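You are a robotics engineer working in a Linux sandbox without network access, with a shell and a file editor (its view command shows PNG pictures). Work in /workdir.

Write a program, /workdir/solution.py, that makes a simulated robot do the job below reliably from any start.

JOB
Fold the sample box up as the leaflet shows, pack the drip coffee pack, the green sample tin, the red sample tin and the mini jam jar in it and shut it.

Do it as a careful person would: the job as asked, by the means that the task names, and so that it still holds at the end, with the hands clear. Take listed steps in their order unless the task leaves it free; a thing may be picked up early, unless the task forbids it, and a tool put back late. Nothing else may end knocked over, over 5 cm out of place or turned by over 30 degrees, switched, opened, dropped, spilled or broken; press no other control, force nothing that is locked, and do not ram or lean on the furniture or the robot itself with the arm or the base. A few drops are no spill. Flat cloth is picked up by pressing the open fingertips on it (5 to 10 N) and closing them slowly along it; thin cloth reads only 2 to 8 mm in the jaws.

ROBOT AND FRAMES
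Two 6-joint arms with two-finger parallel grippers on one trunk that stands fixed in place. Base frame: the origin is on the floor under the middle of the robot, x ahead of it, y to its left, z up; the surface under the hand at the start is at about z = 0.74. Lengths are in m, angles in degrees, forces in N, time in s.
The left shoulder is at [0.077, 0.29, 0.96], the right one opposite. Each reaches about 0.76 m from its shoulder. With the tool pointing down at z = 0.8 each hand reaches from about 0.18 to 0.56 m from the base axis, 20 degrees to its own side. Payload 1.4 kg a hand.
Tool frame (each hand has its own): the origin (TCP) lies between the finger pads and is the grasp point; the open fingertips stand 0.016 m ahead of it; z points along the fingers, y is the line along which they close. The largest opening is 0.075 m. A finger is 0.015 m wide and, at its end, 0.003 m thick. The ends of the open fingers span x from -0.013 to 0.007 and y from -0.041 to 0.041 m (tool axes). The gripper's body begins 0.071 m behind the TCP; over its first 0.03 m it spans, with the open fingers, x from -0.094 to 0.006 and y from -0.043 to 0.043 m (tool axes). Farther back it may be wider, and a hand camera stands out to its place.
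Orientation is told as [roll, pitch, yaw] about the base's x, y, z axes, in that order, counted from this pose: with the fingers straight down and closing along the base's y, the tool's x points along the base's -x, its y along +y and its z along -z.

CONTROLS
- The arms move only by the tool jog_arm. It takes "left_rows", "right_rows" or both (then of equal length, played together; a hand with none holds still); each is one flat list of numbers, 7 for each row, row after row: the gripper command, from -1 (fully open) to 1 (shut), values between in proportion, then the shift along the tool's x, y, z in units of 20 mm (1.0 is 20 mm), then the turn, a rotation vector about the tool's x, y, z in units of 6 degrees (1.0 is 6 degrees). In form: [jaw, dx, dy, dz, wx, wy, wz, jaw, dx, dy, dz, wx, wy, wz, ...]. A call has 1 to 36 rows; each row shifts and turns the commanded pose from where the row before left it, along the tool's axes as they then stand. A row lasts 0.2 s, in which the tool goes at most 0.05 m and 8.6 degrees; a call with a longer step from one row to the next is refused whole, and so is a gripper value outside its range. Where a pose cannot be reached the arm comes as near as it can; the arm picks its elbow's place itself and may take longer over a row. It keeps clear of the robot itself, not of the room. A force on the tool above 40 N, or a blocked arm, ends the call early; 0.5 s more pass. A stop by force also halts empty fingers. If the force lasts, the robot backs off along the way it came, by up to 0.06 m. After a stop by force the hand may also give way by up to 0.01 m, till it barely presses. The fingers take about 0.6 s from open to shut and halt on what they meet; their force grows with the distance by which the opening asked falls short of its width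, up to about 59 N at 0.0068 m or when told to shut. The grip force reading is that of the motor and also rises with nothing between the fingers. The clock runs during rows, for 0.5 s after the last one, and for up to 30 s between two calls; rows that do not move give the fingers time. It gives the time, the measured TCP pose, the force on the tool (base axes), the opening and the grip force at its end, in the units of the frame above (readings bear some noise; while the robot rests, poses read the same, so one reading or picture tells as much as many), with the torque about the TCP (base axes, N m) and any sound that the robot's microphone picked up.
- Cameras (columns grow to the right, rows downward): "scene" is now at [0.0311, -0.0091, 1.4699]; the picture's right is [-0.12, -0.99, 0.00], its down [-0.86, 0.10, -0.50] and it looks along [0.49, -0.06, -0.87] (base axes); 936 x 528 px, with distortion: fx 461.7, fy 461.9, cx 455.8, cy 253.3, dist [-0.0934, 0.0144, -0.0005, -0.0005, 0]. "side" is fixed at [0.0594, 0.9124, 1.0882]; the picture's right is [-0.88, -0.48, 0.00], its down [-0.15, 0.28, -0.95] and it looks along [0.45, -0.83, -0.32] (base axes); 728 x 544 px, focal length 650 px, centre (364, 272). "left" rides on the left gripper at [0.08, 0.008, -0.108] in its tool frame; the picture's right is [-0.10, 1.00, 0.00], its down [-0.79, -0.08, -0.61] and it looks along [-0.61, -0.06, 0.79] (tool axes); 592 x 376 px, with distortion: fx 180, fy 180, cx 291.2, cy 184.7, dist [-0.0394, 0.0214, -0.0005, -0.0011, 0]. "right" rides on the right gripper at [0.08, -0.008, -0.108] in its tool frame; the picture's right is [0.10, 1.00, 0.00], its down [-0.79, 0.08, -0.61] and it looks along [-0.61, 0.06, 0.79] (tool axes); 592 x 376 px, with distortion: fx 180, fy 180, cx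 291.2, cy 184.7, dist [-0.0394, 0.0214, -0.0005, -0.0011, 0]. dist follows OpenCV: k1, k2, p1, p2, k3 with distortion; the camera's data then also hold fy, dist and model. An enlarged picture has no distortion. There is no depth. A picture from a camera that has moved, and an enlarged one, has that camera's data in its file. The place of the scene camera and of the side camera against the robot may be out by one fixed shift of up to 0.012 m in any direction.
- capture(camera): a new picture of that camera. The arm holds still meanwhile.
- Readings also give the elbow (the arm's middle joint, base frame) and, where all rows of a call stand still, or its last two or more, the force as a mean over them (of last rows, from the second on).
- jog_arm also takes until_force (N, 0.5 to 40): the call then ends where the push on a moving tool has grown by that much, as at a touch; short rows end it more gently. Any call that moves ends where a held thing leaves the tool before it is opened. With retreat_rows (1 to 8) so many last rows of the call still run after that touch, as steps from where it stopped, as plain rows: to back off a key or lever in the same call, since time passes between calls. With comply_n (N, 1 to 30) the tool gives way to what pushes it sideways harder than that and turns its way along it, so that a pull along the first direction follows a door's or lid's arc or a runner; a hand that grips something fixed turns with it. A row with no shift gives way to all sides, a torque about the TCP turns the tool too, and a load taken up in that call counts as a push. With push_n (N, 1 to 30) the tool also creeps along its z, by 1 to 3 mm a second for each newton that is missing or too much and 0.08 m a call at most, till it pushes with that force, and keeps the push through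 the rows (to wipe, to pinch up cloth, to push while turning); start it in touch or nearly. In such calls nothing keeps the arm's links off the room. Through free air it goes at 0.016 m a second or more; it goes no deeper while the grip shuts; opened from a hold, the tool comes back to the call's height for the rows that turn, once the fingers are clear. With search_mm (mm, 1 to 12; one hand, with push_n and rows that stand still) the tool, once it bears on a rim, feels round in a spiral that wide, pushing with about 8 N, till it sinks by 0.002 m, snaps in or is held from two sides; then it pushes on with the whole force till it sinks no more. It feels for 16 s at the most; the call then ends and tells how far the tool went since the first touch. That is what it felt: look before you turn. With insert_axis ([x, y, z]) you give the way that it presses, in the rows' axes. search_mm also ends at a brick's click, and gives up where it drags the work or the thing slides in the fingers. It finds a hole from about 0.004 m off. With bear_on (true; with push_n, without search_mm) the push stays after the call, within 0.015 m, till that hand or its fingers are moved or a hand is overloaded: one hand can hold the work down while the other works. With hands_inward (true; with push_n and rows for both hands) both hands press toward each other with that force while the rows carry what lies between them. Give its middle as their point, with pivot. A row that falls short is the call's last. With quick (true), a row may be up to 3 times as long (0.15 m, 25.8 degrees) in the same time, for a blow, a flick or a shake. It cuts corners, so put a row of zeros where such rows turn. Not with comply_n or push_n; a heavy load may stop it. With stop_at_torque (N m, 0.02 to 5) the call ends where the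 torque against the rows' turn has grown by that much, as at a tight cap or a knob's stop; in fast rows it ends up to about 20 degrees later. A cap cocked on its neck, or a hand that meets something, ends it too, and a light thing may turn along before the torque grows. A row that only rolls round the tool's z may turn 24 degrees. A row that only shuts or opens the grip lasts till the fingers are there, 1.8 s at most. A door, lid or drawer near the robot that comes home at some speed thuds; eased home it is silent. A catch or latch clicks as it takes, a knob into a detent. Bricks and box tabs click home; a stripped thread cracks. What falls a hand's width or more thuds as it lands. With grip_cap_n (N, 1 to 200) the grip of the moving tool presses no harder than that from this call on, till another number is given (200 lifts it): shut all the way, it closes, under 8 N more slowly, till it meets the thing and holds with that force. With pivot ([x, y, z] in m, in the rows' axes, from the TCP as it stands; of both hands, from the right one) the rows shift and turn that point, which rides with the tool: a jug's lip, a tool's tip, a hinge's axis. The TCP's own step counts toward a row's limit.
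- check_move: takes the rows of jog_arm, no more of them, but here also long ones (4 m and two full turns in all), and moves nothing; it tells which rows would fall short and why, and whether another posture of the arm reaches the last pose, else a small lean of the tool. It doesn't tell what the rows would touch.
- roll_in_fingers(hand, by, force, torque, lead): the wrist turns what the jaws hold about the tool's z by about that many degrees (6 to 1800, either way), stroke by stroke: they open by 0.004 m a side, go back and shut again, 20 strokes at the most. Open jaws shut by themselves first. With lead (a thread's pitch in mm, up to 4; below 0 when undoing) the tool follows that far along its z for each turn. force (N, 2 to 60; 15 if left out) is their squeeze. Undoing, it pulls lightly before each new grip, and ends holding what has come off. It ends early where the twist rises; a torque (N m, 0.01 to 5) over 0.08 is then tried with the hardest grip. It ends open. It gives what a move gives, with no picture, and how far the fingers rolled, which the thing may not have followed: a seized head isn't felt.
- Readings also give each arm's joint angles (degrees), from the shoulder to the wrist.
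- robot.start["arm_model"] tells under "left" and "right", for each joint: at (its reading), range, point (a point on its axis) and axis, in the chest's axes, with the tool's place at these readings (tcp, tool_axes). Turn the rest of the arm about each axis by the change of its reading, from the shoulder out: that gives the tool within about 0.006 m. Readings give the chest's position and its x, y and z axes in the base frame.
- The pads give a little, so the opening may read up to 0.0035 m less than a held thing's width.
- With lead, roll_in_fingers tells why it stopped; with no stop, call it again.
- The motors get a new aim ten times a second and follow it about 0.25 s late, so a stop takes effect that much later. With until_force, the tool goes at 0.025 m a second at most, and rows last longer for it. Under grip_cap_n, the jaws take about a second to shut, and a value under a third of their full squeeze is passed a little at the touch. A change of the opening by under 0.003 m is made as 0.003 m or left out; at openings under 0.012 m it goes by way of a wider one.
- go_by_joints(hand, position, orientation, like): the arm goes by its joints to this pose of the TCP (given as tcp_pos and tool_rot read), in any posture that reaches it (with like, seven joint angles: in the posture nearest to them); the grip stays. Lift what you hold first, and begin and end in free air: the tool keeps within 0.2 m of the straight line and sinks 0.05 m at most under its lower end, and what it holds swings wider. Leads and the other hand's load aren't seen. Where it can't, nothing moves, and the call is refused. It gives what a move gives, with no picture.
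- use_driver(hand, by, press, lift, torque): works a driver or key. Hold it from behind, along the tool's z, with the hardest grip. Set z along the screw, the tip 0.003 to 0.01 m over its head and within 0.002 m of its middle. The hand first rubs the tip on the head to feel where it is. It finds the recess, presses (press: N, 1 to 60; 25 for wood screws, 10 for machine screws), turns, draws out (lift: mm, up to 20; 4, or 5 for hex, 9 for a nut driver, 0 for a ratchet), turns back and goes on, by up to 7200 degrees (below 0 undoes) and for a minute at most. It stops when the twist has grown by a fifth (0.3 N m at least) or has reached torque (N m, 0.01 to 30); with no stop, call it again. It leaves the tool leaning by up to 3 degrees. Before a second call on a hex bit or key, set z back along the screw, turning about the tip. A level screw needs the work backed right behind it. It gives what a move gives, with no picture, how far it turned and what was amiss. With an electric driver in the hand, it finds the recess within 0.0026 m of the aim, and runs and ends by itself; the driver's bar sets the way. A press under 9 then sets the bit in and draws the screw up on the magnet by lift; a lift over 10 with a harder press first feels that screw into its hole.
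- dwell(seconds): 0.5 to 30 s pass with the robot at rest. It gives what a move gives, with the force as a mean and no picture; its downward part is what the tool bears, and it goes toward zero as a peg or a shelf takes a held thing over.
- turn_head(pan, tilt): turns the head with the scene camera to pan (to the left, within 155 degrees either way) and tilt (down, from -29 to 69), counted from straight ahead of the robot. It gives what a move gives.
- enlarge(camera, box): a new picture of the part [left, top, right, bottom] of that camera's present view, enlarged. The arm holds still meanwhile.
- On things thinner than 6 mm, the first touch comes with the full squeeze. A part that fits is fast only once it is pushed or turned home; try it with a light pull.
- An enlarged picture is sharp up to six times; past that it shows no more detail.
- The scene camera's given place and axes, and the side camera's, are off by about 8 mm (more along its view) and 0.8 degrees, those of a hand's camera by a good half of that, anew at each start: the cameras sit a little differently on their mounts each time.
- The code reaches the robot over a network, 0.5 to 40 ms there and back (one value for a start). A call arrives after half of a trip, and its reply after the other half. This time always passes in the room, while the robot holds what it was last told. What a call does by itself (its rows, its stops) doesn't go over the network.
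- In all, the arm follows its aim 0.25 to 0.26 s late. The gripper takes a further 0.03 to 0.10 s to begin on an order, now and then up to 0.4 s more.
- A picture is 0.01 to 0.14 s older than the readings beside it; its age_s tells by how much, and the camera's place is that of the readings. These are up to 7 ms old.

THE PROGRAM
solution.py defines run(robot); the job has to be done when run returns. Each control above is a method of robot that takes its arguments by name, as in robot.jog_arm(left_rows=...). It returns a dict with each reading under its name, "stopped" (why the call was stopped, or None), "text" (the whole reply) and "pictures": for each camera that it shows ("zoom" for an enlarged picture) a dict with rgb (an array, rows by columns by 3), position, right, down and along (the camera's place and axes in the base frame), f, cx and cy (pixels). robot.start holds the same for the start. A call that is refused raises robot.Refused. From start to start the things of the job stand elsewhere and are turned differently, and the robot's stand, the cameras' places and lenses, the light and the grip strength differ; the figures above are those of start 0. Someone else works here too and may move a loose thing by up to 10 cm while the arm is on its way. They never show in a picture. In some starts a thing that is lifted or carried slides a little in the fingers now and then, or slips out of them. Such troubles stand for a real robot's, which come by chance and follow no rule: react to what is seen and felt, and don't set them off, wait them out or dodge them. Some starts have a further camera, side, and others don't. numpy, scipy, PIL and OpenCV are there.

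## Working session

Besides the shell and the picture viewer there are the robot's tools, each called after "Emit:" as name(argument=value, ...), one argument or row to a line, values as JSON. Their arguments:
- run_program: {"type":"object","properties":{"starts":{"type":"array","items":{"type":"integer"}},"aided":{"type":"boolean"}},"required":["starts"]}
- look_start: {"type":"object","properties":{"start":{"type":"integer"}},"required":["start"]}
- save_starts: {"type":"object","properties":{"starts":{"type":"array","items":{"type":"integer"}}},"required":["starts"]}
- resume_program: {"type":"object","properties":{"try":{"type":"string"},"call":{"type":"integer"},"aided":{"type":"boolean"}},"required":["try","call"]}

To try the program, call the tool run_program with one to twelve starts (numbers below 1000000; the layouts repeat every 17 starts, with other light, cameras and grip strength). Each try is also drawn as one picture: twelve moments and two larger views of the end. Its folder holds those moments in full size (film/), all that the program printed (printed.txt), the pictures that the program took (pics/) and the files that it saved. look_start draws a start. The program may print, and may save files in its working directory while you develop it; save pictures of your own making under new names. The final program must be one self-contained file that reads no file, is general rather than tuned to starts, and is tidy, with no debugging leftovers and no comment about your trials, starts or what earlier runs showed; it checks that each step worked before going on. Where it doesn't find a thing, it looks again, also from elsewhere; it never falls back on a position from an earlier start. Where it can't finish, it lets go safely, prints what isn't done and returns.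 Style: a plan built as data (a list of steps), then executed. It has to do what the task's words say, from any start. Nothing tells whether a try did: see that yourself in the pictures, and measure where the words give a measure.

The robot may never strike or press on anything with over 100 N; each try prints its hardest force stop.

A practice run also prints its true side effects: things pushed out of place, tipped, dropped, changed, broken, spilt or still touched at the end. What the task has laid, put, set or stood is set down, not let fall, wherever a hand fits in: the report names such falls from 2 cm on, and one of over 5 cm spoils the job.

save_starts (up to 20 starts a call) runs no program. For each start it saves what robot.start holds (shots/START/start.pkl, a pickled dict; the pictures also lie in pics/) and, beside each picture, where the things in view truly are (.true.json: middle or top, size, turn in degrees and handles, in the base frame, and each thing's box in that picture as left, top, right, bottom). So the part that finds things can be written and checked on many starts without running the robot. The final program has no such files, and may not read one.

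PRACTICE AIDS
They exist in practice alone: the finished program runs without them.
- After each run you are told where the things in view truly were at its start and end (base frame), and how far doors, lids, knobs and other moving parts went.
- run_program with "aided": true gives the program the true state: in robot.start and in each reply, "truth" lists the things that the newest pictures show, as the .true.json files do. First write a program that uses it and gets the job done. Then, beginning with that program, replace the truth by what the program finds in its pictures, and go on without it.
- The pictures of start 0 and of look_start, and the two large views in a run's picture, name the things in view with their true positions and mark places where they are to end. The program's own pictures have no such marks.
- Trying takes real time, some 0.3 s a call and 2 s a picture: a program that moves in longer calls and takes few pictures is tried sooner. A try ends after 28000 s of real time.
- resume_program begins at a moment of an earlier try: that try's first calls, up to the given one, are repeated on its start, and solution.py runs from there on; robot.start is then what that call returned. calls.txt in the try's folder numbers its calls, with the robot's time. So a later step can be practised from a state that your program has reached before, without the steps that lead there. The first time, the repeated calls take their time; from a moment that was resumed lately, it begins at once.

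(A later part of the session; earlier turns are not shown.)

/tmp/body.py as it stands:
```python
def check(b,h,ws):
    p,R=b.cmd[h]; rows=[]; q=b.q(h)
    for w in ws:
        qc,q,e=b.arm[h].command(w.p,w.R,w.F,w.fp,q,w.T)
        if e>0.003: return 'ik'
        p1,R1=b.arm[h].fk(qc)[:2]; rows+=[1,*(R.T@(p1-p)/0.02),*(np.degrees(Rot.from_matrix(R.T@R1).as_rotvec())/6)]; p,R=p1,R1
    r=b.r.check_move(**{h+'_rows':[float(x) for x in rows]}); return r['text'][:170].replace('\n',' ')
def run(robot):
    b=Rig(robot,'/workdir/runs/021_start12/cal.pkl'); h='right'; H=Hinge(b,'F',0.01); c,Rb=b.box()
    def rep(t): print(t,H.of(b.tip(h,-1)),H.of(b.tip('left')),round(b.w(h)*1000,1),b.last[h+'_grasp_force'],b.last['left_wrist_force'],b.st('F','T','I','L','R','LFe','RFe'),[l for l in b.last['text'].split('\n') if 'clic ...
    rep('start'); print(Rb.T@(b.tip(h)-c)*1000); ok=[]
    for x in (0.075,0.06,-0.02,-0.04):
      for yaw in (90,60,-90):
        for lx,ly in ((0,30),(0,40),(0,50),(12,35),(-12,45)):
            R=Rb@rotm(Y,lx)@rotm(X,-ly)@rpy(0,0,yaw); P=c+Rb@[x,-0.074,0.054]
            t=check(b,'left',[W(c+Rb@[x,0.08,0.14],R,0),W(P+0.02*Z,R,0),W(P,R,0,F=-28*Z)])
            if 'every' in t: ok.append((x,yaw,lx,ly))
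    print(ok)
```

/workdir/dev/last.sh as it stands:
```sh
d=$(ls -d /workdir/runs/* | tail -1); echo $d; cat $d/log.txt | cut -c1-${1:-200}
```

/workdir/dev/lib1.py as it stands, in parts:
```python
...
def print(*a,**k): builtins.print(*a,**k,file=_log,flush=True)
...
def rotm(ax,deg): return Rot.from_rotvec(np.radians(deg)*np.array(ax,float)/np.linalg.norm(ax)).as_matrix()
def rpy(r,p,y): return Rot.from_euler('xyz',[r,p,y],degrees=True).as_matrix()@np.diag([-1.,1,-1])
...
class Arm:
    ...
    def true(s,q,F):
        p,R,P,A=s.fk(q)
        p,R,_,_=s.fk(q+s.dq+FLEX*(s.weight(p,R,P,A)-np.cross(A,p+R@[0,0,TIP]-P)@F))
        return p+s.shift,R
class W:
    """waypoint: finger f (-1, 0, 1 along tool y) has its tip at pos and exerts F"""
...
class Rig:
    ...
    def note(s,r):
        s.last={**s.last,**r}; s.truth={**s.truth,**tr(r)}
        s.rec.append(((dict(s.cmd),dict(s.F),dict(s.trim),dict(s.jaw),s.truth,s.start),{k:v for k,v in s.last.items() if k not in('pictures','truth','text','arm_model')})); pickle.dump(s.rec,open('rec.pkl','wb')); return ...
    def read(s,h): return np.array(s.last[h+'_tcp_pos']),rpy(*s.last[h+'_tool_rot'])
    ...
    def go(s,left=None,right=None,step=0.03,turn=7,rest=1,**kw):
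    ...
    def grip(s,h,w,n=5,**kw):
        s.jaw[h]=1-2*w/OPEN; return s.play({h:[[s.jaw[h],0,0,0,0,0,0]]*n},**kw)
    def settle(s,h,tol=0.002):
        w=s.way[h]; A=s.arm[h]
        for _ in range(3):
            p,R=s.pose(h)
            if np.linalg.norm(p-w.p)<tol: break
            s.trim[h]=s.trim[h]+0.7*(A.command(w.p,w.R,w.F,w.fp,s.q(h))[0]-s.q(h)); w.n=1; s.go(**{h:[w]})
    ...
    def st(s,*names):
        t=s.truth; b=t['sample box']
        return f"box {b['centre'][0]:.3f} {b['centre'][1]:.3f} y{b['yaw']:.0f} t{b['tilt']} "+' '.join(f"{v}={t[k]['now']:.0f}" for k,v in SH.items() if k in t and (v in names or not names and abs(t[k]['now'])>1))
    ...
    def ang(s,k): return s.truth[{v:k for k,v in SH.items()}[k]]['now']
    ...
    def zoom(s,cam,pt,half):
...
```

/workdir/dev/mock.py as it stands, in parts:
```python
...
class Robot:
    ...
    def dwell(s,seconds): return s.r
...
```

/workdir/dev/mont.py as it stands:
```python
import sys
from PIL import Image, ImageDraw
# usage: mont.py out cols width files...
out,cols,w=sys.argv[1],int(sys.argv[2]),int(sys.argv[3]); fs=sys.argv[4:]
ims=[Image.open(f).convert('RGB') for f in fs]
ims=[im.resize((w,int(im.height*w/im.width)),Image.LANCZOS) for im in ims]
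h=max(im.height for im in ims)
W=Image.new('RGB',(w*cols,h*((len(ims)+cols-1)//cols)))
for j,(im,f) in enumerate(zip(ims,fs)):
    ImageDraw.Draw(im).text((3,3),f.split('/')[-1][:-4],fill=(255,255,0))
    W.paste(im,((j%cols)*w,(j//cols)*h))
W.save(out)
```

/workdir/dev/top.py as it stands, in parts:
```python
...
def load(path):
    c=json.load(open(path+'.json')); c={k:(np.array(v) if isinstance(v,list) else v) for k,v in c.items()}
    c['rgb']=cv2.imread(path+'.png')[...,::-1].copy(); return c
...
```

Emit:
resume_program(
  try="044_start12",
  call=187,
  aided=true,
)

```text
start 12: the program ran to its end; ended at 315 s after 60 calls; force stops 0; side effects: sb box front is still touched; sb box inner is still touched; picture: runs/045_start12/film.png
truly, at the start (base frame, m): sample box middle [0.353, 0.104, 0.741], turned 1.0 degrees; drip coffee pack middle [0.291, -0.306, 0.754], turned -16.0 degrees; sample box inside top [0.353, 0.105, 0.743], turned 1.0 degrees; sample tin middle [0.35, -0.15, 0.754], turned 6.0 degrees; sample tin middle [0.428, -0.322, 0.754], turned -27.0 degrees; mini jam jar middle [0.236, -0.138, 0.757], turned -81.0 degrees; sample box left front ear middle [0.244, -0.004, 0.741], turned to -0.0 degrees (shut 90.0, open 0.0); sample box left side middle [0.242, 0.101, 0.741], turned to 0.0 degrees (shut 90.0, open 0.0); sample box front wall middle [0.356, -0.001, 0.741], turned to -0.0 degrees (shut 90.0, open 0.0); sample box wall top middle [0.356, -0.029, 0.741], turned to -0.0 degrees (shut 90.0, open 0.0); sample box inner wall middle [0.357, -0.057, 0.741], turned to -0.0 degrees (shut 90.0, open 0.0); sample box left back ear middle [0.24, 0.205, 0.741], turned to 0.0 degrees (shut 90.0, open 0.0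); sample box back wall middle [0.351, 0.208, 0.741], turned to -0.0 degrees (shut 90.0, open 0.0); sample box right front ear middle [0.467, 0.001, 0.741], turned to -0.0 degrees (shut 90.0, open 0.0); sample box right side middle [0.465, 0.106, 0.741], turned to 0.0 degrees (shut 90.0, open 0.0); sample box right back ear middle [0.463, 0.21, 0.741], turned to 0.0 degrees (shut 90.0, open 0.0)
truly, at the end (base frame, m): sample box middle [0.339, 0.167, 0.742], turned 1.0 degrees; drip coffee pack middle [0.291, -0.306, 0.754], turned -16.0 degrees; sample box inside top [0.339, 0.168, 0.743], turned 1.0 degrees; sample tin middle [0.35, -0.15, 0.754], turned 6.0 degrees; sample tin middle [0.428, -0.322, 0.754], turned -27.0 degrees; mini jam jar middle [0.236, -0.138, 0.757], turned -81.0 degrees; sample box front wall middle [0.34, 0.088, 0.767], turned to 90.5 degrees (shut 90.0, open 0.0); sample box inner wall middle [0.34, 0.095, 0.771], turned to 120.6 degrees (shut 90.0, open 0.0); sample box wall top middle [0.34, 0.091, 0.794], turned to 54.9 degrees (shut 90.0, open 0.0); sample box left front ear middle [0.282, 0.09, 0.768], turned to 89.9 degrees (shut 90.0, open 0.0); sample box right side middle [0.427, 0.168, 0.767], turned to 87.7 degrees (shut 90.0, open 0.0); sample box left side middle [0.252, 0.165, 0.767], turned to 87.7 degrees (shut 90.0, open 0.0); sample box right back ear middle [0.397, 0.245, 0.768], turned to 86.2 degrees (shut 90.0, open 0.0); sample box left back ear middle [0.278, 0.243, 0.768], turned to 86.4 degrees (shut 90.0, open 0.0); sample box back wall middle [0.337, 0.271, 0.741], turned to 0.0 degrees (shut 90.0, open 0.0); sample box right lid wing middle [0.437, 0.375, 0.742], turned to 0.0 degrees (shut 90.0, open 0.0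)
truly, parts that move: sample box left front ear turns from 90 (shut) to 0 (open) degrees: -0 at the start, -0 to 90.1 on the way, 89.9 at the end; sample box left side turns from 90 (shut) to 0 (open) degrees: 0 at the start, 0 to 91.9 on the way, 87.7 at the end; sample box front wall turns from 90 (shut) to 0 (open) degrees: -0 at the start, -0 to 90.5 on the way, 90.5 at the end; sample box wall top turns from 90 (shut) to 0 (open) degrees: -0 at the start, -0 to 54.9 on the way, 54.9 at the end; sample box inner wall turns from 90 (shut) to 0 (open) degrees: -0 at the start, -0 to 124.4 on the way, 120.6 at the end; sample box left back ear turns from 90 (shut) to 0 (open) degrees: 0 at the start, 0 to 86.6 on the way, 86.4 at the end; sample box back wall turns from 90 (shut) to 0 (open) degrees: -0 at the start, -0.1 to 0.2 on the way, 0 at the end; sample box right front ear turns from 90 (shut) to 0 (open) degrees: -0 at the start, -0 to -0 on the way, -0 at the end
```

```bash
cd /workdir; sed -n 183,189p runs/044_start12/calls.txt; sh dev/last.sh 600 | head -70
```

```text
183 305.2 s jog_arm
184 308.3 s jog_arm
185 311.3 s jog_arm
186 312.7 s go_by_joints
187 312.8 s check_move
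188 312.8 s check_move
189 312.8 s check_move
/workdir/runs/045_start12
resumed /workdir/runs/044_start12/rec.pkl (0.10000000000002274, 3)
start [-0.7  8. ] [-87.7 162.4] 12.4 3.2 [-5.9, 2.1, -1.8] box 0.339 0.166 y1 t0 L=88 R=88 LFe=90 RFe=90 F=90 T=55 I=121 []
[  8.3 -72.1   7.8]
[(0.075, 90, 12, 35), (-0.02, 90, -12, 45), (-0.02, 60, 0, 40), (-0.02, 60, 0, 50), (-0.02, 60, -12, 45), (-0.04, 90, 0, 50), (-0.04, 90, -12, 45), (-0.04, 60, 0, 40), (-0.04, 60, 0, 50), (-0.04, 60, -12, 45)]
```

```bash
cd /workdir; python - <<'E'
s=open('/tmp/body.py').read()
s=s[:s.index("    rep('start')")]+'''    rep('start'); R=Rb@rotm(X,-40)@rpy(0,0,60); P=c+Rb@[-0.03,-0.0735,0.0555]-R@[-0.016,0,-0.003]
    b.go(left=[W(c+Rb@[-0.03,0.08,0.14],R,0),W(P+0.03*Z+0.01*Y,R,0),W(P+0.01*Z,R,0)]); b.settle('left'); rep('over'); b.zoom('side',c-0.05*Y+0.03*Z,0.11)
    for N in (4,10,16,22,26,30,34):
        ok=b.go(left=[W(P,R,0,F=-N*Z,n=2)],step=0.015); rep(f'down {N}')
        if not ok: break
    b.zoom('side',c-0.05*Y+0.03*Z,0.11)
    b.grip(h,0,4); rep('pinch')
    b.go(left=[W(P+0.02*Z,R,0)]); rep('up'); b.grip(h,0.04,4); rep('open')
'''
open('/tmp/body.py','w').write(s)
E
cat dev/lib1.py dev/ops1.py /tmp/body.py > solution.py
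```

```text
(no output)
```

Emit:
resume_program(
  try="044_start12",
  call=187,
  aided=true,
)

```text
start 12: the program ran to its end; ended at 324 s after 11 calls; force stops 0; side effects: sb box is still touched; sb box front is still touched; sb box inner is still touched; picture: runs/046_start12/film.png
truly, at the start (base frame, m): sample box middle [0.353, 0.104, 0.741], turned 1.0 degrees; drip coffee pack middle [0.291, -0.306, 0.754], turned -16.0 degrees; sample box inside top [0.353, 0.105, 0.743], turned 1.0 degrees; sample tin middle [0.35, -0.15, 0.754], turned 6.0 degrees; sample tin middle [0.428, -0.322, 0.754], turned -27.0 degrees; mini jam jar middle [0.236, -0.138, 0.757], turned -81.0 degrees; sample box left front ear middle [0.244, -0.004, 0.741], turned to -0.0 degrees (shut 90.0, open 0.0); sample box left side middle [0.242, 0.101, 0.741], turned to 0.0 degrees (shut 90.0, open 0.0); sample box front wall middle [0.356, -0.001, 0.741], turned to -0.0 degrees (shut 90.0, open 0.0); sample box wall top middle [0.356, -0.029, 0.741], turned to -0.0 degrees (shut 90.0, open 0.0); sample box inner wall middle [0.357, -0.057, 0.741], turned to -0.0 degrees (shut 90.0, open 0.0); sample box left back ear middle [0.24, 0.205, 0.741], turned to 0.0 degrees (shut 90.0, open 0.0); sample box back wall middle [0.351, 0.208, 0.741], turned to -0.0 degrees (shut 90.0, open 0.0); sample box right front ear middle [0.467, 0.001, 0.741], turned to -0.0 degrees (shut 90.0, open 0.0); sample box right side middle [0.465, 0.106, 0.741], turned to 0.0 degrees (shut 90.0, open 0.0); sample box right back ear middle [0.463, 0.21, 0.741], turned to 0.0 degrees (shut 90.0, open 0.0)
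truly, at the end (base frame, m): sample box middle [0.34, 0.156, 0.741], turned 1.0 degrees; drip coffee pack middle [0.291, -0.306, 0.754], turned -16.0 degrees; sample box inside top [0.34, 0.158, 0.743], turned 1.0 degrees; sample tin middle [0.35, -0.15, 0.754], turned 6.0 degrees; sample tin middle [0.428, -0.322, 0.754], turned -27.0 degrees; mini jam jar middle [0.236, -0.138, 0.757], turned -81.0 degrees; sample box front wall middle [0.341, 0.076, 0.767], turned to 86.4 degrees (shut 90.0, open 0.0); sample box inner wall middle [0.34, 0.095, 0.781], turned to 103.1 degrees (shut 90.0, open 0.0); sample box wall top middle [0.341, 0.076, 0.794], turned to 33.3 degrees (shut 90.0, open 0.0); sample box left front ear middle [0.282, 0.079, 0.768], turned to 89.2 degrees (shut 90.0, open 0.0); sample box right side middle [0.427, 0.157, 0.767], turned to 87.1 degrees (shut 90.0, open 0.0); sample box left side middle [0.252, 0.155, 0.767], turned to 87.1 degrees (shut 90.0, open 0.0); sample box right back ear middle [0.399, 0.235, 0.768], turned to 86.1 degrees (shut 90.0, open 0.0); sample box left back ear middle [0.279, 0.233, 0.768], turned to 86.3 degrees (shut 90.0, open 0.0); sample box back wall middle [0.338, 0.26, 0.742], turned to 0.0 degrees (shut 90.0, open 0.0); sample box lid middle [0.337, 0.359, 0.742], turned to -0.0 degrees (shut 90.0, open 0.0)
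truly, parts that move: sample box left front ear turns from 90 (shut) to 0 (open) degrees: -0 at the start, -0 to 89.9 on the way, 89.2 at the end; sample box left side turns from 90 (shut) to 0 (open) degrees: 0 at the start, 0 to 87.8 on the way, 87.1 at the end; sample box front wall turns from 90 (shut) to 0 (open) degrees: -0 at the start, -0 to 90.6 on the way, 86.4 at the end; sample box wall top turns from 90 (shut) to 0 (open) degrees: -0 at the start, -0 to 57 on the way, 33.3 at the end; sample box inner wall turns from 90 (shut) to 0 (open) degrees: -0 at the start, -0 to 122.3 on the way, 103.1 at the end; sample box left back ear turns from 90 (shut) to 0 (open) degrees: 0 at the start, 0 to 86.4 on the way, 86.3 at the end; sample box back wall turns from 90 (shut) to 0 (open) degrees: -0 at the start, -0 to 0.1 on the way, 0 at the end; sample box right front ear turns from 90 (shut) to 0 (open) degrees: -0 at the start, -0 to -0 on the way, -0 at the end
```

```bash
cd /workdir; sh dev/last.sh 260 | head -70; python dev/mont.py m.png 2 728 $(ls $(ls -d runs/* | tail -1)/pics/*zoom*.png | tail -2)
```

```text
/workdir/runs/046_start12
resumed /workdir/runs/045_start12/rec.pkl (0.0, 0)
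start [-0.7  8. ] [-87.7 162.4] 12.4 3.2 [-5.9, 2.1, -1.8] box 0.339 0.166 y1 t0 L=88 R=88 LFe=90 RFe=90 F=90 T=55 I=121 []
   !! row 17 (row 17: the arm would meet the other arm; short by 0.003 m and 0.0 degrees)
   !! row 1 (row 1: the arm would meet the other arm; short by 0.019 m and 0.0 degrees)
   !! row 1 (row 1: the arm would meet the other arm; short by 0.026 m and 0.0 degrees)
   !! row 1 (row 1: the arm would meet the other arm; short by 0.023 m and 0.0 degrees)
over [-0.8  8. ] [-3.9 89.7] 12.2 3.0 [0.0, 0.2, 0.7] box 0.339 0.167 y1 t0 L=88 R=88 LFe=90 RFe=90 F=90 T=55 I=121 []
   !! row 1 (row 1: the arm would meet the other arm; short by 0.014 m and 1.0 degrees)
down 4 [-0.8  8. ] [-3.9 89.7] 12.2 2.9 [0.2, 1.0, 0.2] box 0.339 0.167 y1 t0 L=88 R=88 LFe=90 RFe=90 F=90 T=55 I=121 []
pinch [-2.8  7.9] [-3.9 89.7] 8.4 59.9 [-0.7, 0.7, 0.5] box 0.339 0.168 y1 t0 L=88 R=88 LFe=90 RFe=90 F=91 T=57 I=122 []
   !! row 1 (row 1: the arm would meet the other arm; short by 0.021 m and 0.0 degrees)
up [-2.8  7.9] [-3.9 89.7] 8.4 60.4 [0.7, 0.9, 1.1] box 0.339 0.168 y1 t0 L=88 R=88 LFe=90 RFe=90 F=91 T=57 I=122 []
open [12.6  7.9] [-3.8 89.7] 39.8 1.6 [-0.5, 0.2, 0.7] box 0.340 0.156 y1 t0 L=87 R=87 LFe=89 RFe=90 F=86 T=33 I=103 []
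```

View /workdir/m.png

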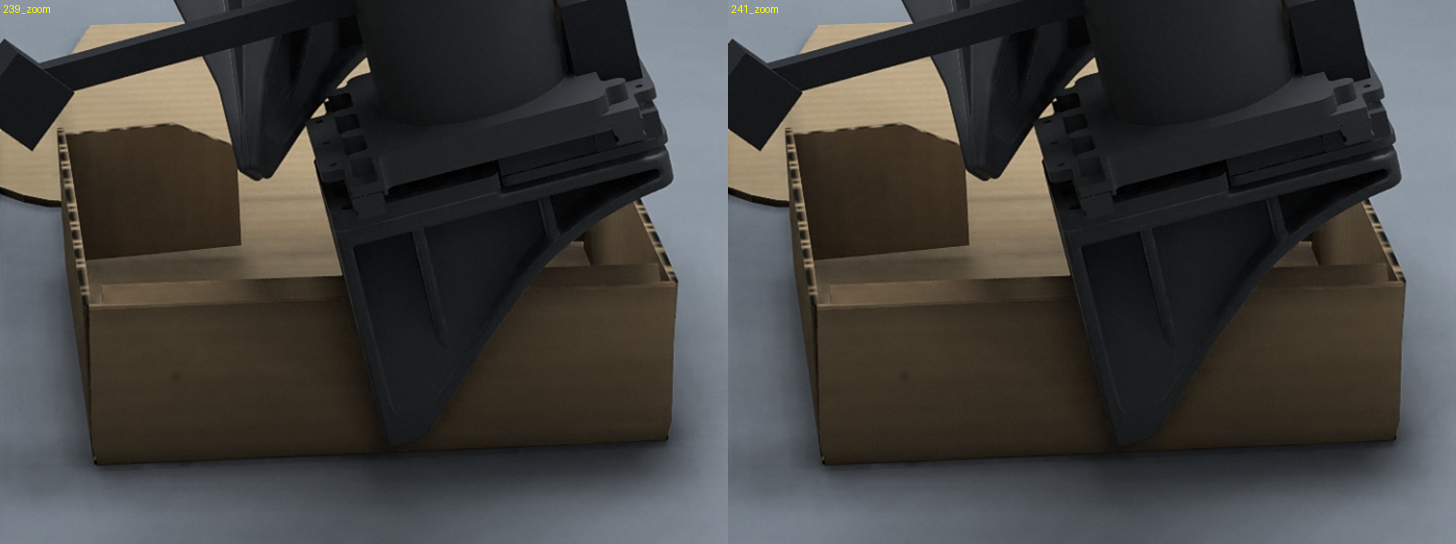

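```bash
cd /workdir; python - <<'E'
s=open('/tmp/body.py').read()
s=s.replace("R=Rb@rotm(X,-40)@rpy(0,0,60); P=c+Rb@[-0.03,-0.0735,0.0555]-R@[-0.016,0,-0.003]","R=Rb@rotm(X,-45)@rpy(0,0,50); P=c+Rb@[-0.04,-0.0735,0.0555]-R@[-0.012,0,-0.002]")
s=s.replace("W(P+0.03*Z+0.01*Y,R,0),W(P+0.01*Z,R,0)]); b.settle('left');","W(P+0.015*Z+0.06*Y,R,0),W(P+0.008*Z,R,0)]); b.settle('left',0.003);")
s=s.replace("W(P+0.02*Z,R,0)]); rep('up')","W(P+0.008*Z,R,0),W(P+0.015*Z+0.05*Y,R,0)]); rep('up')")
open('/tmp/body.py','w').write(s)
E
cat dev/lib1.py dev/ops1.py /tmp/body.py > solution.py
```

```text
(no output)
```

Emit:
resume_program(
  try="044_start12",
  call=187,
  aided=true,
)

```text
start 12: the program ran to its end; ended at 323 s after 10 calls; force stops 0; side effects: sb box is still touched; sb box inner is still touched; picture: runs/047_start12/film.png
truly, at the start (base frame, m): sample box middle [0.353, 0.104, 0.741], turned 1.0 degrees; drip coffee pack middle [0.291, -0.306, 0.754], turned -16.0 degrees; sample box inside top [0.353, 0.105, 0.743], turned 1.0 degrees; sample tin middle [0.35, -0.15, 0.754], turned 6.0 degrees; sample tin middle [0.428, -0.322, 0.754], turned -27.0 degrees; mini jam jar middle [0.236, -0.138, 0.757], turned -81.0 degrees; sample box left front ear middle [0.244, -0.004, 0.741], turned to -0.0 degrees (shut 90.0, open 0.0); sample box left side middle [0.242, 0.101, 0.741], turned to 0.0 degrees (shut 90.0, open 0.0); sample box front wall middle [0.356, -0.001, 0.741], turned to -0.0 degrees (shut 90.0, open 0.0); sample box wall top middle [0.356, -0.029, 0.741], turned to -0.0 degrees (shut 90.0, open 0.0); sample box inner wall middle [0.357, -0.057, 0.741], turned to -0.0 degrees (shut 90.0, open 0.0); sample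 box left back ear middle [0.24, 0.205, 0.741], turned to 0.0 degrees (shut 90.0, open 0.0); sample box back wall middle [0.351, 0.208, 0.741], turned to -0.0 degrees (shut 90.0, open 0.0); sample box right front ear middle [0.467, 0.001, 0.741], turned to -0.0 degrees (shut 90.0, open 0.0); sample box right side middle [0.465, 0.106, 0.741], turned to 0.0 degrees (shut 90.0, open 0.0); sample box right back ear middle [0.463, 0.21, 0.741], turned to 0.0 degrees (shut 90.0, open 0.0)
truly, at the end (base frame, m): sample box middle [0.341, 0.155, 0.742], turned 1.0 degrees; drip coffee pack middle [0.291, -0.306, 0.754], turned -16.0 degrees; sample box inside top [0.341, 0.156, 0.743], turned 1.0 degrees; sample tin middle [0.35, -0.15, 0.754], turned 6.0 degrees; sample tin middle [0.428, -0.322, 0.754], turned -27.0 degrees; mini jam jar middle [0.236, -0.138, 0.757], turned -81.0 degrees; sample box front wall middle [0.343, 0.075, 0.767], turned to 87.7 degrees (shut 90.0, open 0.0); sample box inner wall middle [0.343, 0.092, 0.777], turned to 104.6 degrees (shut 90.0, open 0.0); sample box wall top middle [0.343, 0.076, 0.794], turned to 41.5 degrees (shut 90.0, open 0.0); sample box left front ear middle [0.284, 0.078, 0.768], turned to 89.4 degrees (shut 90.0, open 0.0); sample box left side middle [0.254, 0.153, 0.767], turned to 87.4 degrees (shut 90.0, open 0.0); sample box right side middle [0.429, 0.156, 0.767], turned to 87.4 degrees (shut 90.0, open 0.0); sample box left back ear middle [0.28, 0.231, 0.768], turned to 86.3 degrees (shut 90.0, open 0.0); sample box right back ear middle [0.399, 0.233, 0.768], turned to 86.1 degrees (shut 90.0, open 0.0); sample box back wall middle [0.339, 0.259, 0.741], turned to -0.0 degrees (shut 90.0, open 0.0); sample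 box lid middle [0.337, 0.358, 0.741], turned to 0.0 degrees (shut 90.0, open 0.0)
truly, parts that move: sample box left front ear turns from 90 (shut) to 0 (open) degrees: -0 at the start, -0 to 89.9 on the way, 89.4 at the end; sample box left side turns from 90 (shut) to 0 (open) degrees: 0 at the start, 0 to 87.8 on the way, 87.4 at the end; sample box front wall turns from 90 (shut) to 0 (open) degrees: -0 at the start, -0 to 90.6 on the way, 87.7 at the end; sample box wall top turns from 90 (shut) to 0 (open) degrees: -0 at the start, -0 to 56.9 on the way, 41.5 at the end; sample box inner wall turns from 90 (shut) to 0 (open) degrees: -0 at the start, -0 to 122.5 on the way, 104.6 at the end; sample box left back ear turns from 90 (shut) to 0 (open) degrees: 0 at the start, 0 to 86.4 on the way, 86.3 at the end; sample box back wall turns from 90 (shut) to 0 (open) degrees: -0 at the start, -0 to 0.2 on the way, -0 at the end; sample box right front ear turns from 90 (shut) to 0 (open) degrees: -0 at the start, -0 to -0 on the way, -0 at the end
```

```bash
cd /workdir; sh dev/last.sh 260 | head -70; python dev/mont.py m.png 2 728 $(ls $(ls -d runs/* | tail -1)/pics/*zoom*.png | tail -2)
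```

```text
/workdir/runs/047_start12
resumed /workdir/runs/046_start12/rec.pkl (0.0, 0)
start [-0.7  8. ] [-87.7 162.4] 12.4 3.2 [-5.9, 2.1, -1.8] box 0.339 0.166 y1 t0 L=88 R=88 LFe=90 RFe=90 F=90 T=55 I=121 []
   !! row 18 (row 18: the arm would meet the other arm; short by 0.004 m and 0.0 degrees)
   !! row 1 (row 1: the arm would meet the other arm; short by 0.006 m and 0.0 degrees)
   !! row 1 (row 1: the arm would meet the other arm; short by 0.008 m and 1.0 degrees)
over [-0.8  8. ] [-0.5 68.7] 12.2 3.3 [0.0, 0.3, 0.8] box 0.339 0.167 y1 t0 L=88 R=88 LFe=90 RFe=90 F=90 T=55 I=121 []
   !! row 1 (row 1: the arm would meet the other arm; short by 0.011 m and 2.0 degrees)
down 4 [-0.8  8. ] [-0.5 67.5] 12.2 3.1 [-0.8, -0.1, -1.9] box 0.339 0.167 y1 t0 L=88 R=88 LFe=90 RFe=90 F=90 T=55 I=121 []
pinch [-2.8  7.9] [-0.5 67.5] 8.4 59.9 [0.7, 0.2, 0.9] box 0.339 0.168 y1 t0 L=88 R=88 LFe=90 RFe=90 F=91 T=57 I=122 []
   !! row 1 (row 1: the arm would meet the other arm; short by 0.008 m and 1.0 degrees)
up [-2.8  7.9] [-0.5 67.5] 8.4 60.5 [-0.2, 0.0, 1.0] box 0.339 0.168 y1 t0 L=88 R=88 LFe=90 RFe=90 F=91 T=57 I=122 []
open [18.1  8.7] [-1.3 67. ] 40.4 0.2 [-0.5, 1.0, 1.4] box 0.341 0.155 y1 t0 L=87 R=87 LFe=89 RFe=90 F=88 T=42 I=105 []
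```

View /workdir/m.png

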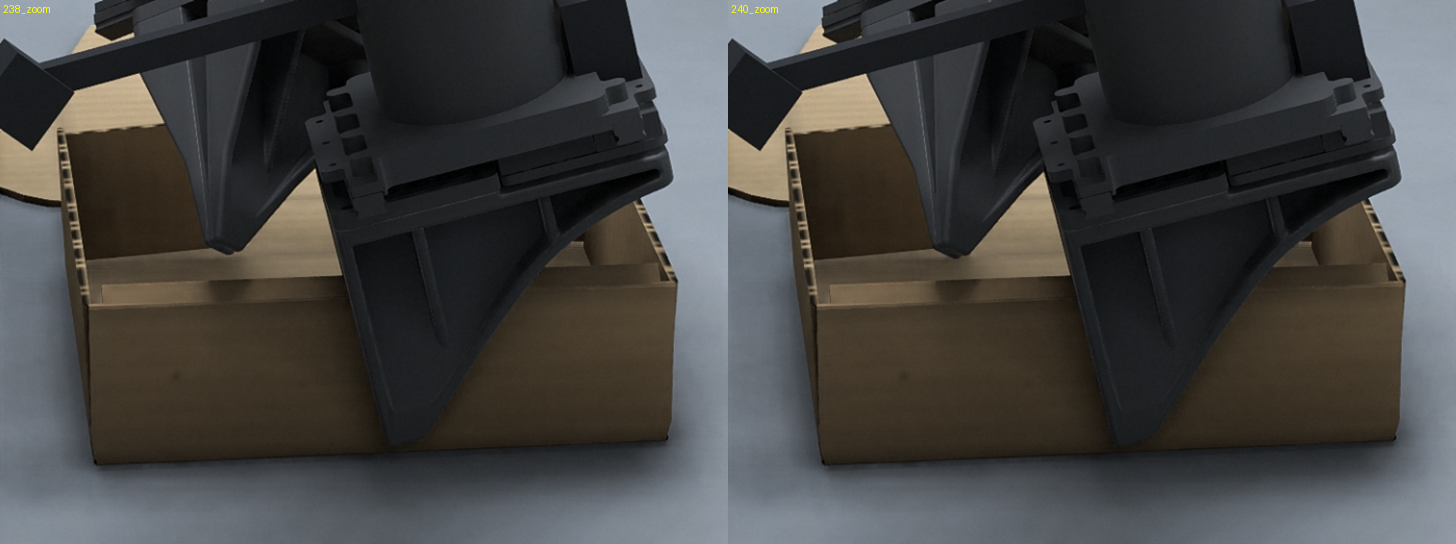

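```bash
cd /workdir; python - <<'E'
s=open('/tmp/body.py').read()
s=s.replace("R=Rb@rotm(X,-45)@rpy(0,0,50); P=c+Rb@[-0.04,-0.0735,0.0555]-R@[-0.012,0,-0.002]","""
    for x,yaw,lx,ly in [(x,yaw,lx,ly) for ly in (35,42,50) for lx in (0,-12) for yaw in (75,60,90) for x in (-0.045,-0.06)]:
        R=Rb@rotm(Y,lx)@rotm(X,-ly)@rpy(0,0,yaw); P=c+Rb@[x,-0.0735,0.0555]-R@[-0.01,0,-0.001]; Q=P+0.006*X
        if 'every' in check(b,'left',[W(c+Rb@[-0.03,0.08,0.14],R,0),W(Q+0.015*Z+0.06*Y,R,0),W(Q+0.015*Z,R,0),W(Q,R,0,F=-10*Z),W(Q,R,0,F=-30*Z)]): break
    print(x,yaw,lx,ly)""")
open('/tmp/body.py','w').write(s)
E
cat dev/lib1.py dev/ops1.py /tmp/body.py > solution.py
```

```text
(no output)
```

Emit:
resume_program(
  try="044_start12",
  call=187,
  aided=true,
)

```text
start 12: the program ran to its end; ended at 326 s after 27 calls; force stops 0; side effects: sb box front is still touched; sb box inner is still touched; picture: runs/048_start12/film.png
truly, at the start (base frame, m): sample box middle [0.353, 0.104, 0.741], turned 1.0 degrees; drip coffee pack middle [0.291, -0.306, 0.754], turned -16.0 degrees; sample box inside top [0.353, 0.105, 0.743], turned 1.0 degrees; sample tin middle [0.35, -0.15, 0.754], turned 6.0 degrees; sample tin middle [0.428, -0.322, 0.754], turned -27.0 degrees; mini jam jar middle [0.236, -0.138, 0.757], turned -81.0 degrees; sample box left front ear middle [0.244, -0.004, 0.741], turned to -0.0 degrees (shut 90.0, open 0.0); sample box left side middle [0.242, 0.101, 0.741], turned to 0.0 degrees (shut 90.0, open 0.0); sample box front wall middle [0.356, -0.001, 0.741], turned to -0.0 degrees (shut 90.0, open 0.0); sample box wall top middle [0.356, -0.029, 0.741], turned to -0.0 degrees (shut 90.0, open 0.0); sample box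 inner wall middle [0.357, -0.057, 0.741], turned to -0.0 degrees (shut 90.0, open 0.0); sample box left back ear middle [0.24, 0.205, 0.741], turned to 0.0 degrees (shut 90.0, open 0.0); sample box back wall middle [0.351, 0.208, 0.741], turned to -0.0 degrees (shut 90.0, open 0.0); sample box right front ear middle [0.467, 0.001, 0.741], turned to -0.0 degrees (shut 90.0, open 0.0); sample box right side middle [0.465, 0.106, 0.741], turned to 0.0 degrees (shut 90.0, open 0.0); sample box right back ear middle [0.463, 0.21, 0.741], turned to 0.0 degrees (shut 90.0, open 0.0)
truly, at the end (base frame, m): sample box middle [0.34, 0.157, 0.742], turned 1.0 degrees; drip coffee pack middle [0.291, -0.306, 0.754], turned -16.0 degrees; sample box inside top [0.34, 0.159, 0.744], turned 1.0 degrees; sample tin middle [0.35, -0.15, 0.754], turned 6.0 degrees; sample tin middle [0.428, -0.322, 0.754], turned -27.0 degrees; mini jam jar middle [0.236, -0.138, 0.757], turned -81.0 degrees; sample box front wall middle [0.341, 0.077, 0.768], turned to 86.3 degrees (shut 90.0, open 0.0); sample box inner wall middle [0.341, 0.097, 0.782], turned to 102.4 degrees (shut 90.0, open 0.0); sample box wall top middle [0.341, 0.077, 0.796], turned to 33.5 degrees (shut 90.0, open 0.0); sample box left side middle [0.252, 0.156, 0.767], turned to 87.0 degrees (shut 90.0, open 0.0); sample box left front ear middle [0.283, 0.08, 0.769], turned to 89.2 degrees (shut 90.0, open 0.0); sample box right side middle [0.428, 0.159, 0.767], turned to 87.0 degrees (shut 90.0, open 0.0); sample box left back ear middle [0.279, 0.234, 0.768], turned to 86.3 degrees (shut 90.0, open 0.0); sample box right back ear middle [0.399, 0.236, 0.768], turned to 86.1 degrees (shut 90.0, open 0.0); sample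 box back wall middle [0.339, 0.261, 0.742], turned to 0.4 degrees (shut 90.0, open 0.0); sample box left lid wing middle [0.236, 0.362, 0.742], turned to 0.3 degrees (shut 90.0, open 0.0)
truly, parts that move: sample box left front ear turns from 90 (shut) to 0 (open) degrees: -0 at the start, -0 to 89.9 on the way, 89.2 at the end; sample box left side turns from 90 (shut) to 0 (open) degrees: 0 at the start, 0 to 87.8 on the way, 87 at the end; sample box front wall turns from 90 (shut) to 0 (open) degrees: -0 at the start, -0 to 90.6 on the way, 86.3 at the end; sample box wall top turns from 90 (shut) to 0 (open) degrees: -0 at the start, -0 to 57.3 on the way, 33.5 at the end; sample box inner wall turns from 90 (shut) to 0 (open) degrees: -0 at the start, -0 to 122.1 on the way, 102.4 at the end; sample box left back ear turns from 90 (shut) to 0 (open) degrees: 0 at the start, 0 to 86.4 on the way, 86.3 at the end; sample box back wall turns from 90 (shut) to 0 (open) degrees: -0 at the start, -0 to 0.4 on the way, 0.4 at the end; sample box right front ear turns from 90 (shut) to 0 (open) degrees: -0 at the start, -0 to -0 on the way, -0 at the end
```

```bash
cd /workdir; sh dev/last.sh 260 | head -70; python dev/mont.py m.png 2 728 $(ls $(ls -d runs/* | tail -1)/pics/*zoom*.png | tail -2)
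```

```text
/workdir/runs/048_start12
resumed /workdir/runs/047_start12/rec.pkl (0.0, 0)
start [-0.7  8. ] [-87.7 162.4] 12.4 3.2 [-5.9, 2.1, -1.8] box 0.339 0.166 y1 t0 L=88 R=88 LFe=90 RFe=90 F=90 T=55 I=121 []
-0.06 90 0 42
over [-0.8  8. ] [ 3.4 71.5] 12.2 3.2 [0.1, 1.0, 1.8] box 0.339 0.167 y1 t0 L=88 R=88 LFe=90 RFe=90 F=90 T=55 I=121 []
down 4 [-1.9  8. ] [ 0.8 59.7] 12.2 3.0 [-1.4, 0.0, 5.7] box 0.340 0.168 y1 t0 L=88 R=88 LFe=90 RFe=90 F=90 T=55 I=120 []
   !! stopped in row 3 (right hand): the held thing left the tool; the commanded pose is now the measured 
down 10 [-2.2  8. ] [ 2.5 61.9] 12.2 2.3 [-0.3, -0.6, -0.1] box 0.340 0.168 y1 t0 L=88 R=88 LFe=90 RFe=90 F=90 T=56 I=120 []
pinch [-4.4  7.9] [ 1.1 59.9] 8.4 59.9 [-0.8, -0.2, 0.3] box 0.340 0.169 y1 t0 L=88 R=88 LFe=90 RFe=90 F=91 T=57 I=122 []
up [-4.4  7.9] [-49.1  70.4] 8.4 59.7 [0.5, -0.8, -1.2] box 0.340 0.170 y1 t0 L=88 R=88 LFe=90 RFe=90 F=91 T=57 I=122 []
open [11.3  9. ] [-49.1  70.4] 39.8 1.8 [-0.2, -0.5, -0.6] box 0.340 0.157 y1 t0 L=87 R=87 LFe=89 RFe=90 F=86 T=34 I=102 []
```

```bash
cd /workdir; python - <<'E'
s=open('/tmp/body.py').read()
s=s.replace("[(x,yaw,lx,ly) for ly in (35,42,50) for lx in (0,-12) for yaw in (75,60,90) for x in (-0.045,-0.06)]","[(-0.06,90,0,42)]")
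s=s.replace("if not ok: break","if not ok and 'held' not in str(b.last['stopped']): break")
s=s.replace("-0.0735,0.0555]","-0.072,0.0555]")
open('/tmp/body.py','w').write(s)
E
cat dev/lib1.py dev/ops1.py /tmp/body.py > solution.py
```

```text
(no output)
```

Emit:
resume_program(
  try="044_start12",
  call=187,
  aided=true,
)

```text
start 12: the program ran to its end; ended at 333 s after 15 calls; force stops 0; side effects: sb box front is still touched; sb box inner is still touched; picture: runs/049_start12/film.png
truly, at the start (base frame, m): sample box middle [0.353, 0.104, 0.741], turned 1.0 degrees; drip coffee pack middle [0.291, -0.306, 0.754], turned -16.0 degrees; sample box inside top [0.353, 0.105, 0.743], turned 1.0 degrees; sample tin middle [0.35, -0.15, 0.754], turned 6.0 degrees; sample tin middle [0.428, -0.322, 0.754], turned -27.0 degrees; mini jam jar middle [0.236, -0.138, 0.757], turned -81.0 degrees; sample box left front ear middle [0.244, -0.004, 0.741], turned to -0.0 degrees (shut 90.0, open 0.0); sample box left side middle [0.242, 0.101, 0.741], turned to 0.0 degrees (shut 90.0, open 0.0); sample box front wall middle [0.356, -0.001, 0.741], turned to -0.0 degrees (shut 90.0, open 0.0); sample box wall top middle [0.356, -0.029, 0.741], turned to -0.0 degrees (shut 90.0, open 0.0); sample box inner wall middle [0.357, -0.057, 0.741], turned to -0.0 degrees (shut 90.0, open 0.0); sample box left back ear middle [0.24, 0.205, 0.741], turned to 0.0 degrees (shut 90.0, open 0.0); sample box back wall middle [0.351, 0.208, 0.741], turned to -0.0 degrees (shut 90.0, open 0.0); sample box right front ear middle [0.467, 0.001, 0.741], turned to -0.0 degrees (shut 90.0, open 0.0); sample box right side middle [0.465, 0.106, 0.741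], turned to 0.0 degrees (shut 90.0, open 0.0); sample box right back ear middle [0.463, 0.21, 0.741], turned to 0.0 degrees (shut 90.0, open 0.0)
truly, at the end (base frame, m): sample box middle [0.334, 0.158, 0.742], turned 2.0 degrees; drip coffee pack middle [0.291, -0.306, 0.754], turned -16.0 degrees; sample box inside top [0.334, 0.16, 0.744], turned 2.0 degrees; sample tin middle [0.35, -0.15, 0.754], turned 6.0 degrees; sample tin middle [0.428, -0.322, 0.754], turned -27.0 degrees; mini jam jar middle [0.236, -0.138, 0.757], turned -81.0 degrees; sample box inner wall middle [0.336, 0.098, 0.781], turned to 95.9 degrees (shut 90.0, open 0.0); sample box front wall middle [0.337, 0.078, 0.768], turned to 86.6 degrees (shut 90.0, open 0.0); sample box wall top middle [0.337, 0.079, 0.795], turned to 41.8 degrees (shut 90.0, open 0.0); sample box left side middle [0.246, 0.155, 0.767], turned to 86.8 degrees (shut 90.0, open 0.0); sample box left front ear middle [0.278, 0.08, 0.769], turned to 89.2 degrees (shut 90.0, open 0.0); sample box left back ear middle [0.271, 0.233, 0.768], turned to 86.3 degrees (shut 90.0, open 0.0); sample box right side middle [0.422, 0.162, 0.767], turned to 86.8 degrees (shut 90.0, open 0.0); sample box back wall middle [0.329, 0.262, 0.742], turned to 0.4 degrees (shut 90.0, open 0.0); sample box right back ear middle [0.39, 0.238, 0.768], turned to 86.1 degrees (shut 90.0, open 0.0); sample box lid middle [0.325, 0.361, 0.741], turned to 0.0 degrees (shut 90.0, open 0.0)
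truly, parts that move: sample box left front ear turns from 90 (shut) to 0 (open) degrees: -0 at the start, -0 to 89.9 on the way, 89.2 at the end; sample box left side turns from 90 (shut) to 0 (open) degrees: 0 at the start, 0 to 88.3 on the way, 86.8 at the end; sample box front wall turns from 90 (shut) to 0 (open) degrees: -0 at the start, -0 to 90.5 on the way, 86.6 at the end; sample box wall top turns from 90 (shut) to 0 (open) degrees: -0 at the start, -0 to 69.8 on the way, 41.8 at the end; sample box inner wall turns from 90 (shut) to 0 (open) degrees: -0 at the start, -0 to 120.7 on the way, 95.9 at the end; sample box left back ear turns from 90 (shut) to 0 (open) degrees: 0 at the start, 0 to 86.4 on the way, 86.3 at the end; sample box back wall turns from 90 (shut) to 0 (open) degrees: -0 at the start, -0 to 0.4 on the way, 0.4 at the end; sample box right front ear turns from 90 (shut) to 0 (open) degrees: -0 at the start, -0 to -0 on the way, -0 at the end
```

```bash
cd /workdir; sh dev/last.sh 260 | head -70; python dev/mont.py m.png 2 728 $(ls $(ls -d runs/* | tail -1)/pics/*zoom*.png | tail -2)
```

```text
/workdir/runs/049_start12
resumed /workdir/runs/048_start12/rec.pkl (0.0, 0)
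start [-0.7  8. ] [-87.7 162.4] 12.4 3.2 [-5.9, 2.1, -1.8] box 0.339 0.166 y1 t0 L=88 R=88 LFe=90 RFe=90 F=90 T=55 I=121 []
-0.06 90 0 42
over [-0.8  8. ] [ 1.9 72.1] 12.2 3.2 [-0.4, 0.4, 0.1] box 0.339 0.167 y1 t0 L=88 R=88 LFe=90 RFe=90 F=90 T=55 I=121 []
down 4 [-0.2  8. ] [-2.  59.3] 12.4 3.7 [-2.5, 0.9, 5.1] box 0.339 0.166 y1 t0 L=88 R=88 LFe=90 RFe=90 F=90 T=55 I=120 []
down 10 [-0.3  8. ] [-2.3 58.8] 12.2 2.7 [-1.0, 0.5, 11.4] box 0.339 0.166 y1 t0 L=88 R=88 LFe=90 RFe=90 F=90 T=56 I=120 []
   !! stopped in row 3 (right hand): the held thing left the tool; the commanded pose is now the measured 
down 16 [-0.3  8. ] [-1.  61.2] 12.0 2.0 [0.3, -0.7, 0.5] box 0.339 0.166 y1 t0 L=88 R=88 LFe=90 RFe=90 F=90 T=57 I=119 []
down 22 [-0.1  8. ] [-7.3 52.2] 12.0 1.3 [-0.8, 0.9, 23.5] box 0.339 0.166 y1 t0 L=88 R=88 LFe=90 RFe=90 F=90 T=63 I=114 []
down 26 [0.2 7.6] [-7.1 51.9] 12.0 1.1 [1.0, 0.1, 24.9] box 0.338 0.166 y1 t0 L=88 R=88 LFe=90 RFe=90 F=90 T=67 I=111 []
down 30 [0.  7.6] [-6.4 51.7] 12.0 0.9 [-0.5, 1.2, 28.3] box 0.338 0.166 y2 t0 L=88 R=88 LFe=90 RFe=90 F=90 T=70 I=108 []
down 34 [0.  7.6] [-6.4 51.4] 12.0 0.5 [-2.2, 0.6, 33.6] box 0.338 0.166 y2 t0 L=88 R=88 LFe=90 RFe=90 F=90 T=70 I=108 []
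pinch [-0.9  7.6] [-6.9 51.3] 8.6 58.3 [0.4, 0.5, 33.9] box 0.338 0.166 y2 t0 L=88 R=88 LFe=90 RFe=90 F=90 T=70 I=110 []
up [-6.3  8.3] [-53.  69.] 8.4 57.8 [-0.3, -0.1, 0.1] box 0.332 0.173 y3 t0 L=88 R=88 LFe=90 RFe=90 F=90 T=69 I=111 []
open [10.2  9.4] [-53.  69.] 39.6 1.2 [0.2, -0.9, -0.8] box 0.334 0.158 y2 t0 L=87 R=87 LFe=89 RFe=90 F=87 T=42 I=96 []
```

View /workdir/m.png

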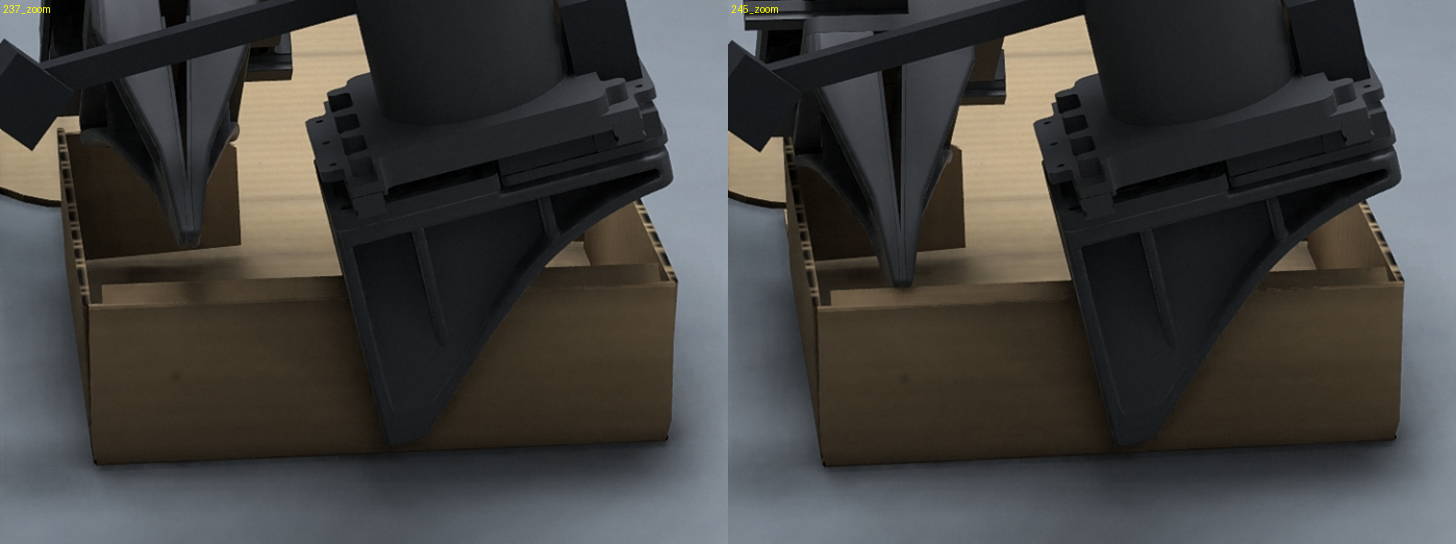

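```bash
cd /workdir; tail -16 runs/049_start12/calls.txt; python - <<'E'
import json,glob
t=json.load(open(glob.glob('/workdir/shots/12/pics/*scene.true.json')[0]))
t=t if isinstance(t,list) else t.get('things',t)
for x in t:
    if 'inner' in x['name'] or x['name']=='sample box' or 'top' in x['name'] or 'inside' in x['name'] or 'front wall' in x['name']: print(x)
E
```

```text
187 312.8 s check_move
188 312.8 s check_move
189 318.1 s jog_arm
190 318.1 s capture
191 318.2 s enlarge
192 319.3 s jog_arm
193 320.4 s jog_arm
194 321.9 s jog_arm
195 324.0 s jog_arm
196 325.2 s jog_arm
197 326.3 s jog_arm
198 327.4 s jog_arm
199 327.5 s enlarge
200 328.8 s jog_arm
201 331.1 s jog_arm
202 332.6 s jog_arm
{'name': 'sample box', 'centre': [0.353, 0.104, 0.741], 'size': [0.173, 0.158, 0.003], 'yaw': 1.0, 'tilt': 0, 'foot_top_z': [0.74, 0.743], 'box': [296, 271, 397, 382]}
{'name': 'sample box inside', 'top': [0.353, 0.105, 0.743], 'size': [0.146, 0.121], 'yaw': 1.0}
{'name': 'sample box front wall', 'centre': [0.356, -0.001, 0.741], 'moves': 'turns', 'axis': [-1.0, -0.02, 0.0], 'pivot': [0.355, 0.025, 0.741], 'now': -0.0, 'shut_open': [90.0, 0.0], 'box': [376, 268, 425, 355]}
{'name': 'sample box wall top', 'centre': [0.356, -0.029, 0.741], 'moves': 'turns', 'axis': [-1.0, -0.02, 0.0], 'pivot': [0.356, -0.025, 0.741], 'now': -0.0, 'shut_open': [90.0, 0.0], 'box': [402, 264, 427, 345]}
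{'name': 'sample box inner wall', 'centre': [0.357, -0.057, 0.741], 'handles': [[0.357, -0.074, 0.741]], 'moves': 'turns', 'axis': [-1.0, -0.02, 0.0], 'pivot': [0.356, -0.032, 0.741], 'now': -0.0, 'shut_open': [90.0, 0.0], 'box': [404, 259, 453, 344]}
```

```bash
cd /workdir; python - <<'E'
s=open('/tmp/body.py').read()
s=s[:s.index("    rep('start')")]+'''    rep('start'); R=Rb@rotm(X,-42)@rpy(0,0,90); P=c+Rb@[-0.06,-0.072,0.0555]-R@[-0.01,0,-0.001]
    b.note(b.r.dwell(seconds=6)); rep('dwell')
    for w in (0.016,0.021,0.027,0.021,0.016,0.0125):
        b.grip(h,w,5); rep(f'w {w}')
    b.go(left=[W(P,R,0,F=-38*Z,n=2)],step=0.015); rep(38)
    b.grip(h,0,10,grip_cap_n=4); rep('cap4')
    b.note(b.r.dwell(seconds=6)); rep('dwell')
    b.zoom('scene',c-0.075*Y+0.02*Z,0.11)
'''
s=s.replace("b.st('F','T','I','L','R','LFe','RFe')","[round(b.ang(k),1) for k in ('F','T','I','L','R')]")
open('/tmp/body.py','w').write(s)
E
cat dev/lib1.py dev/ops1.py /tmp/body.py > solution.py
```

```text
(no output)
```

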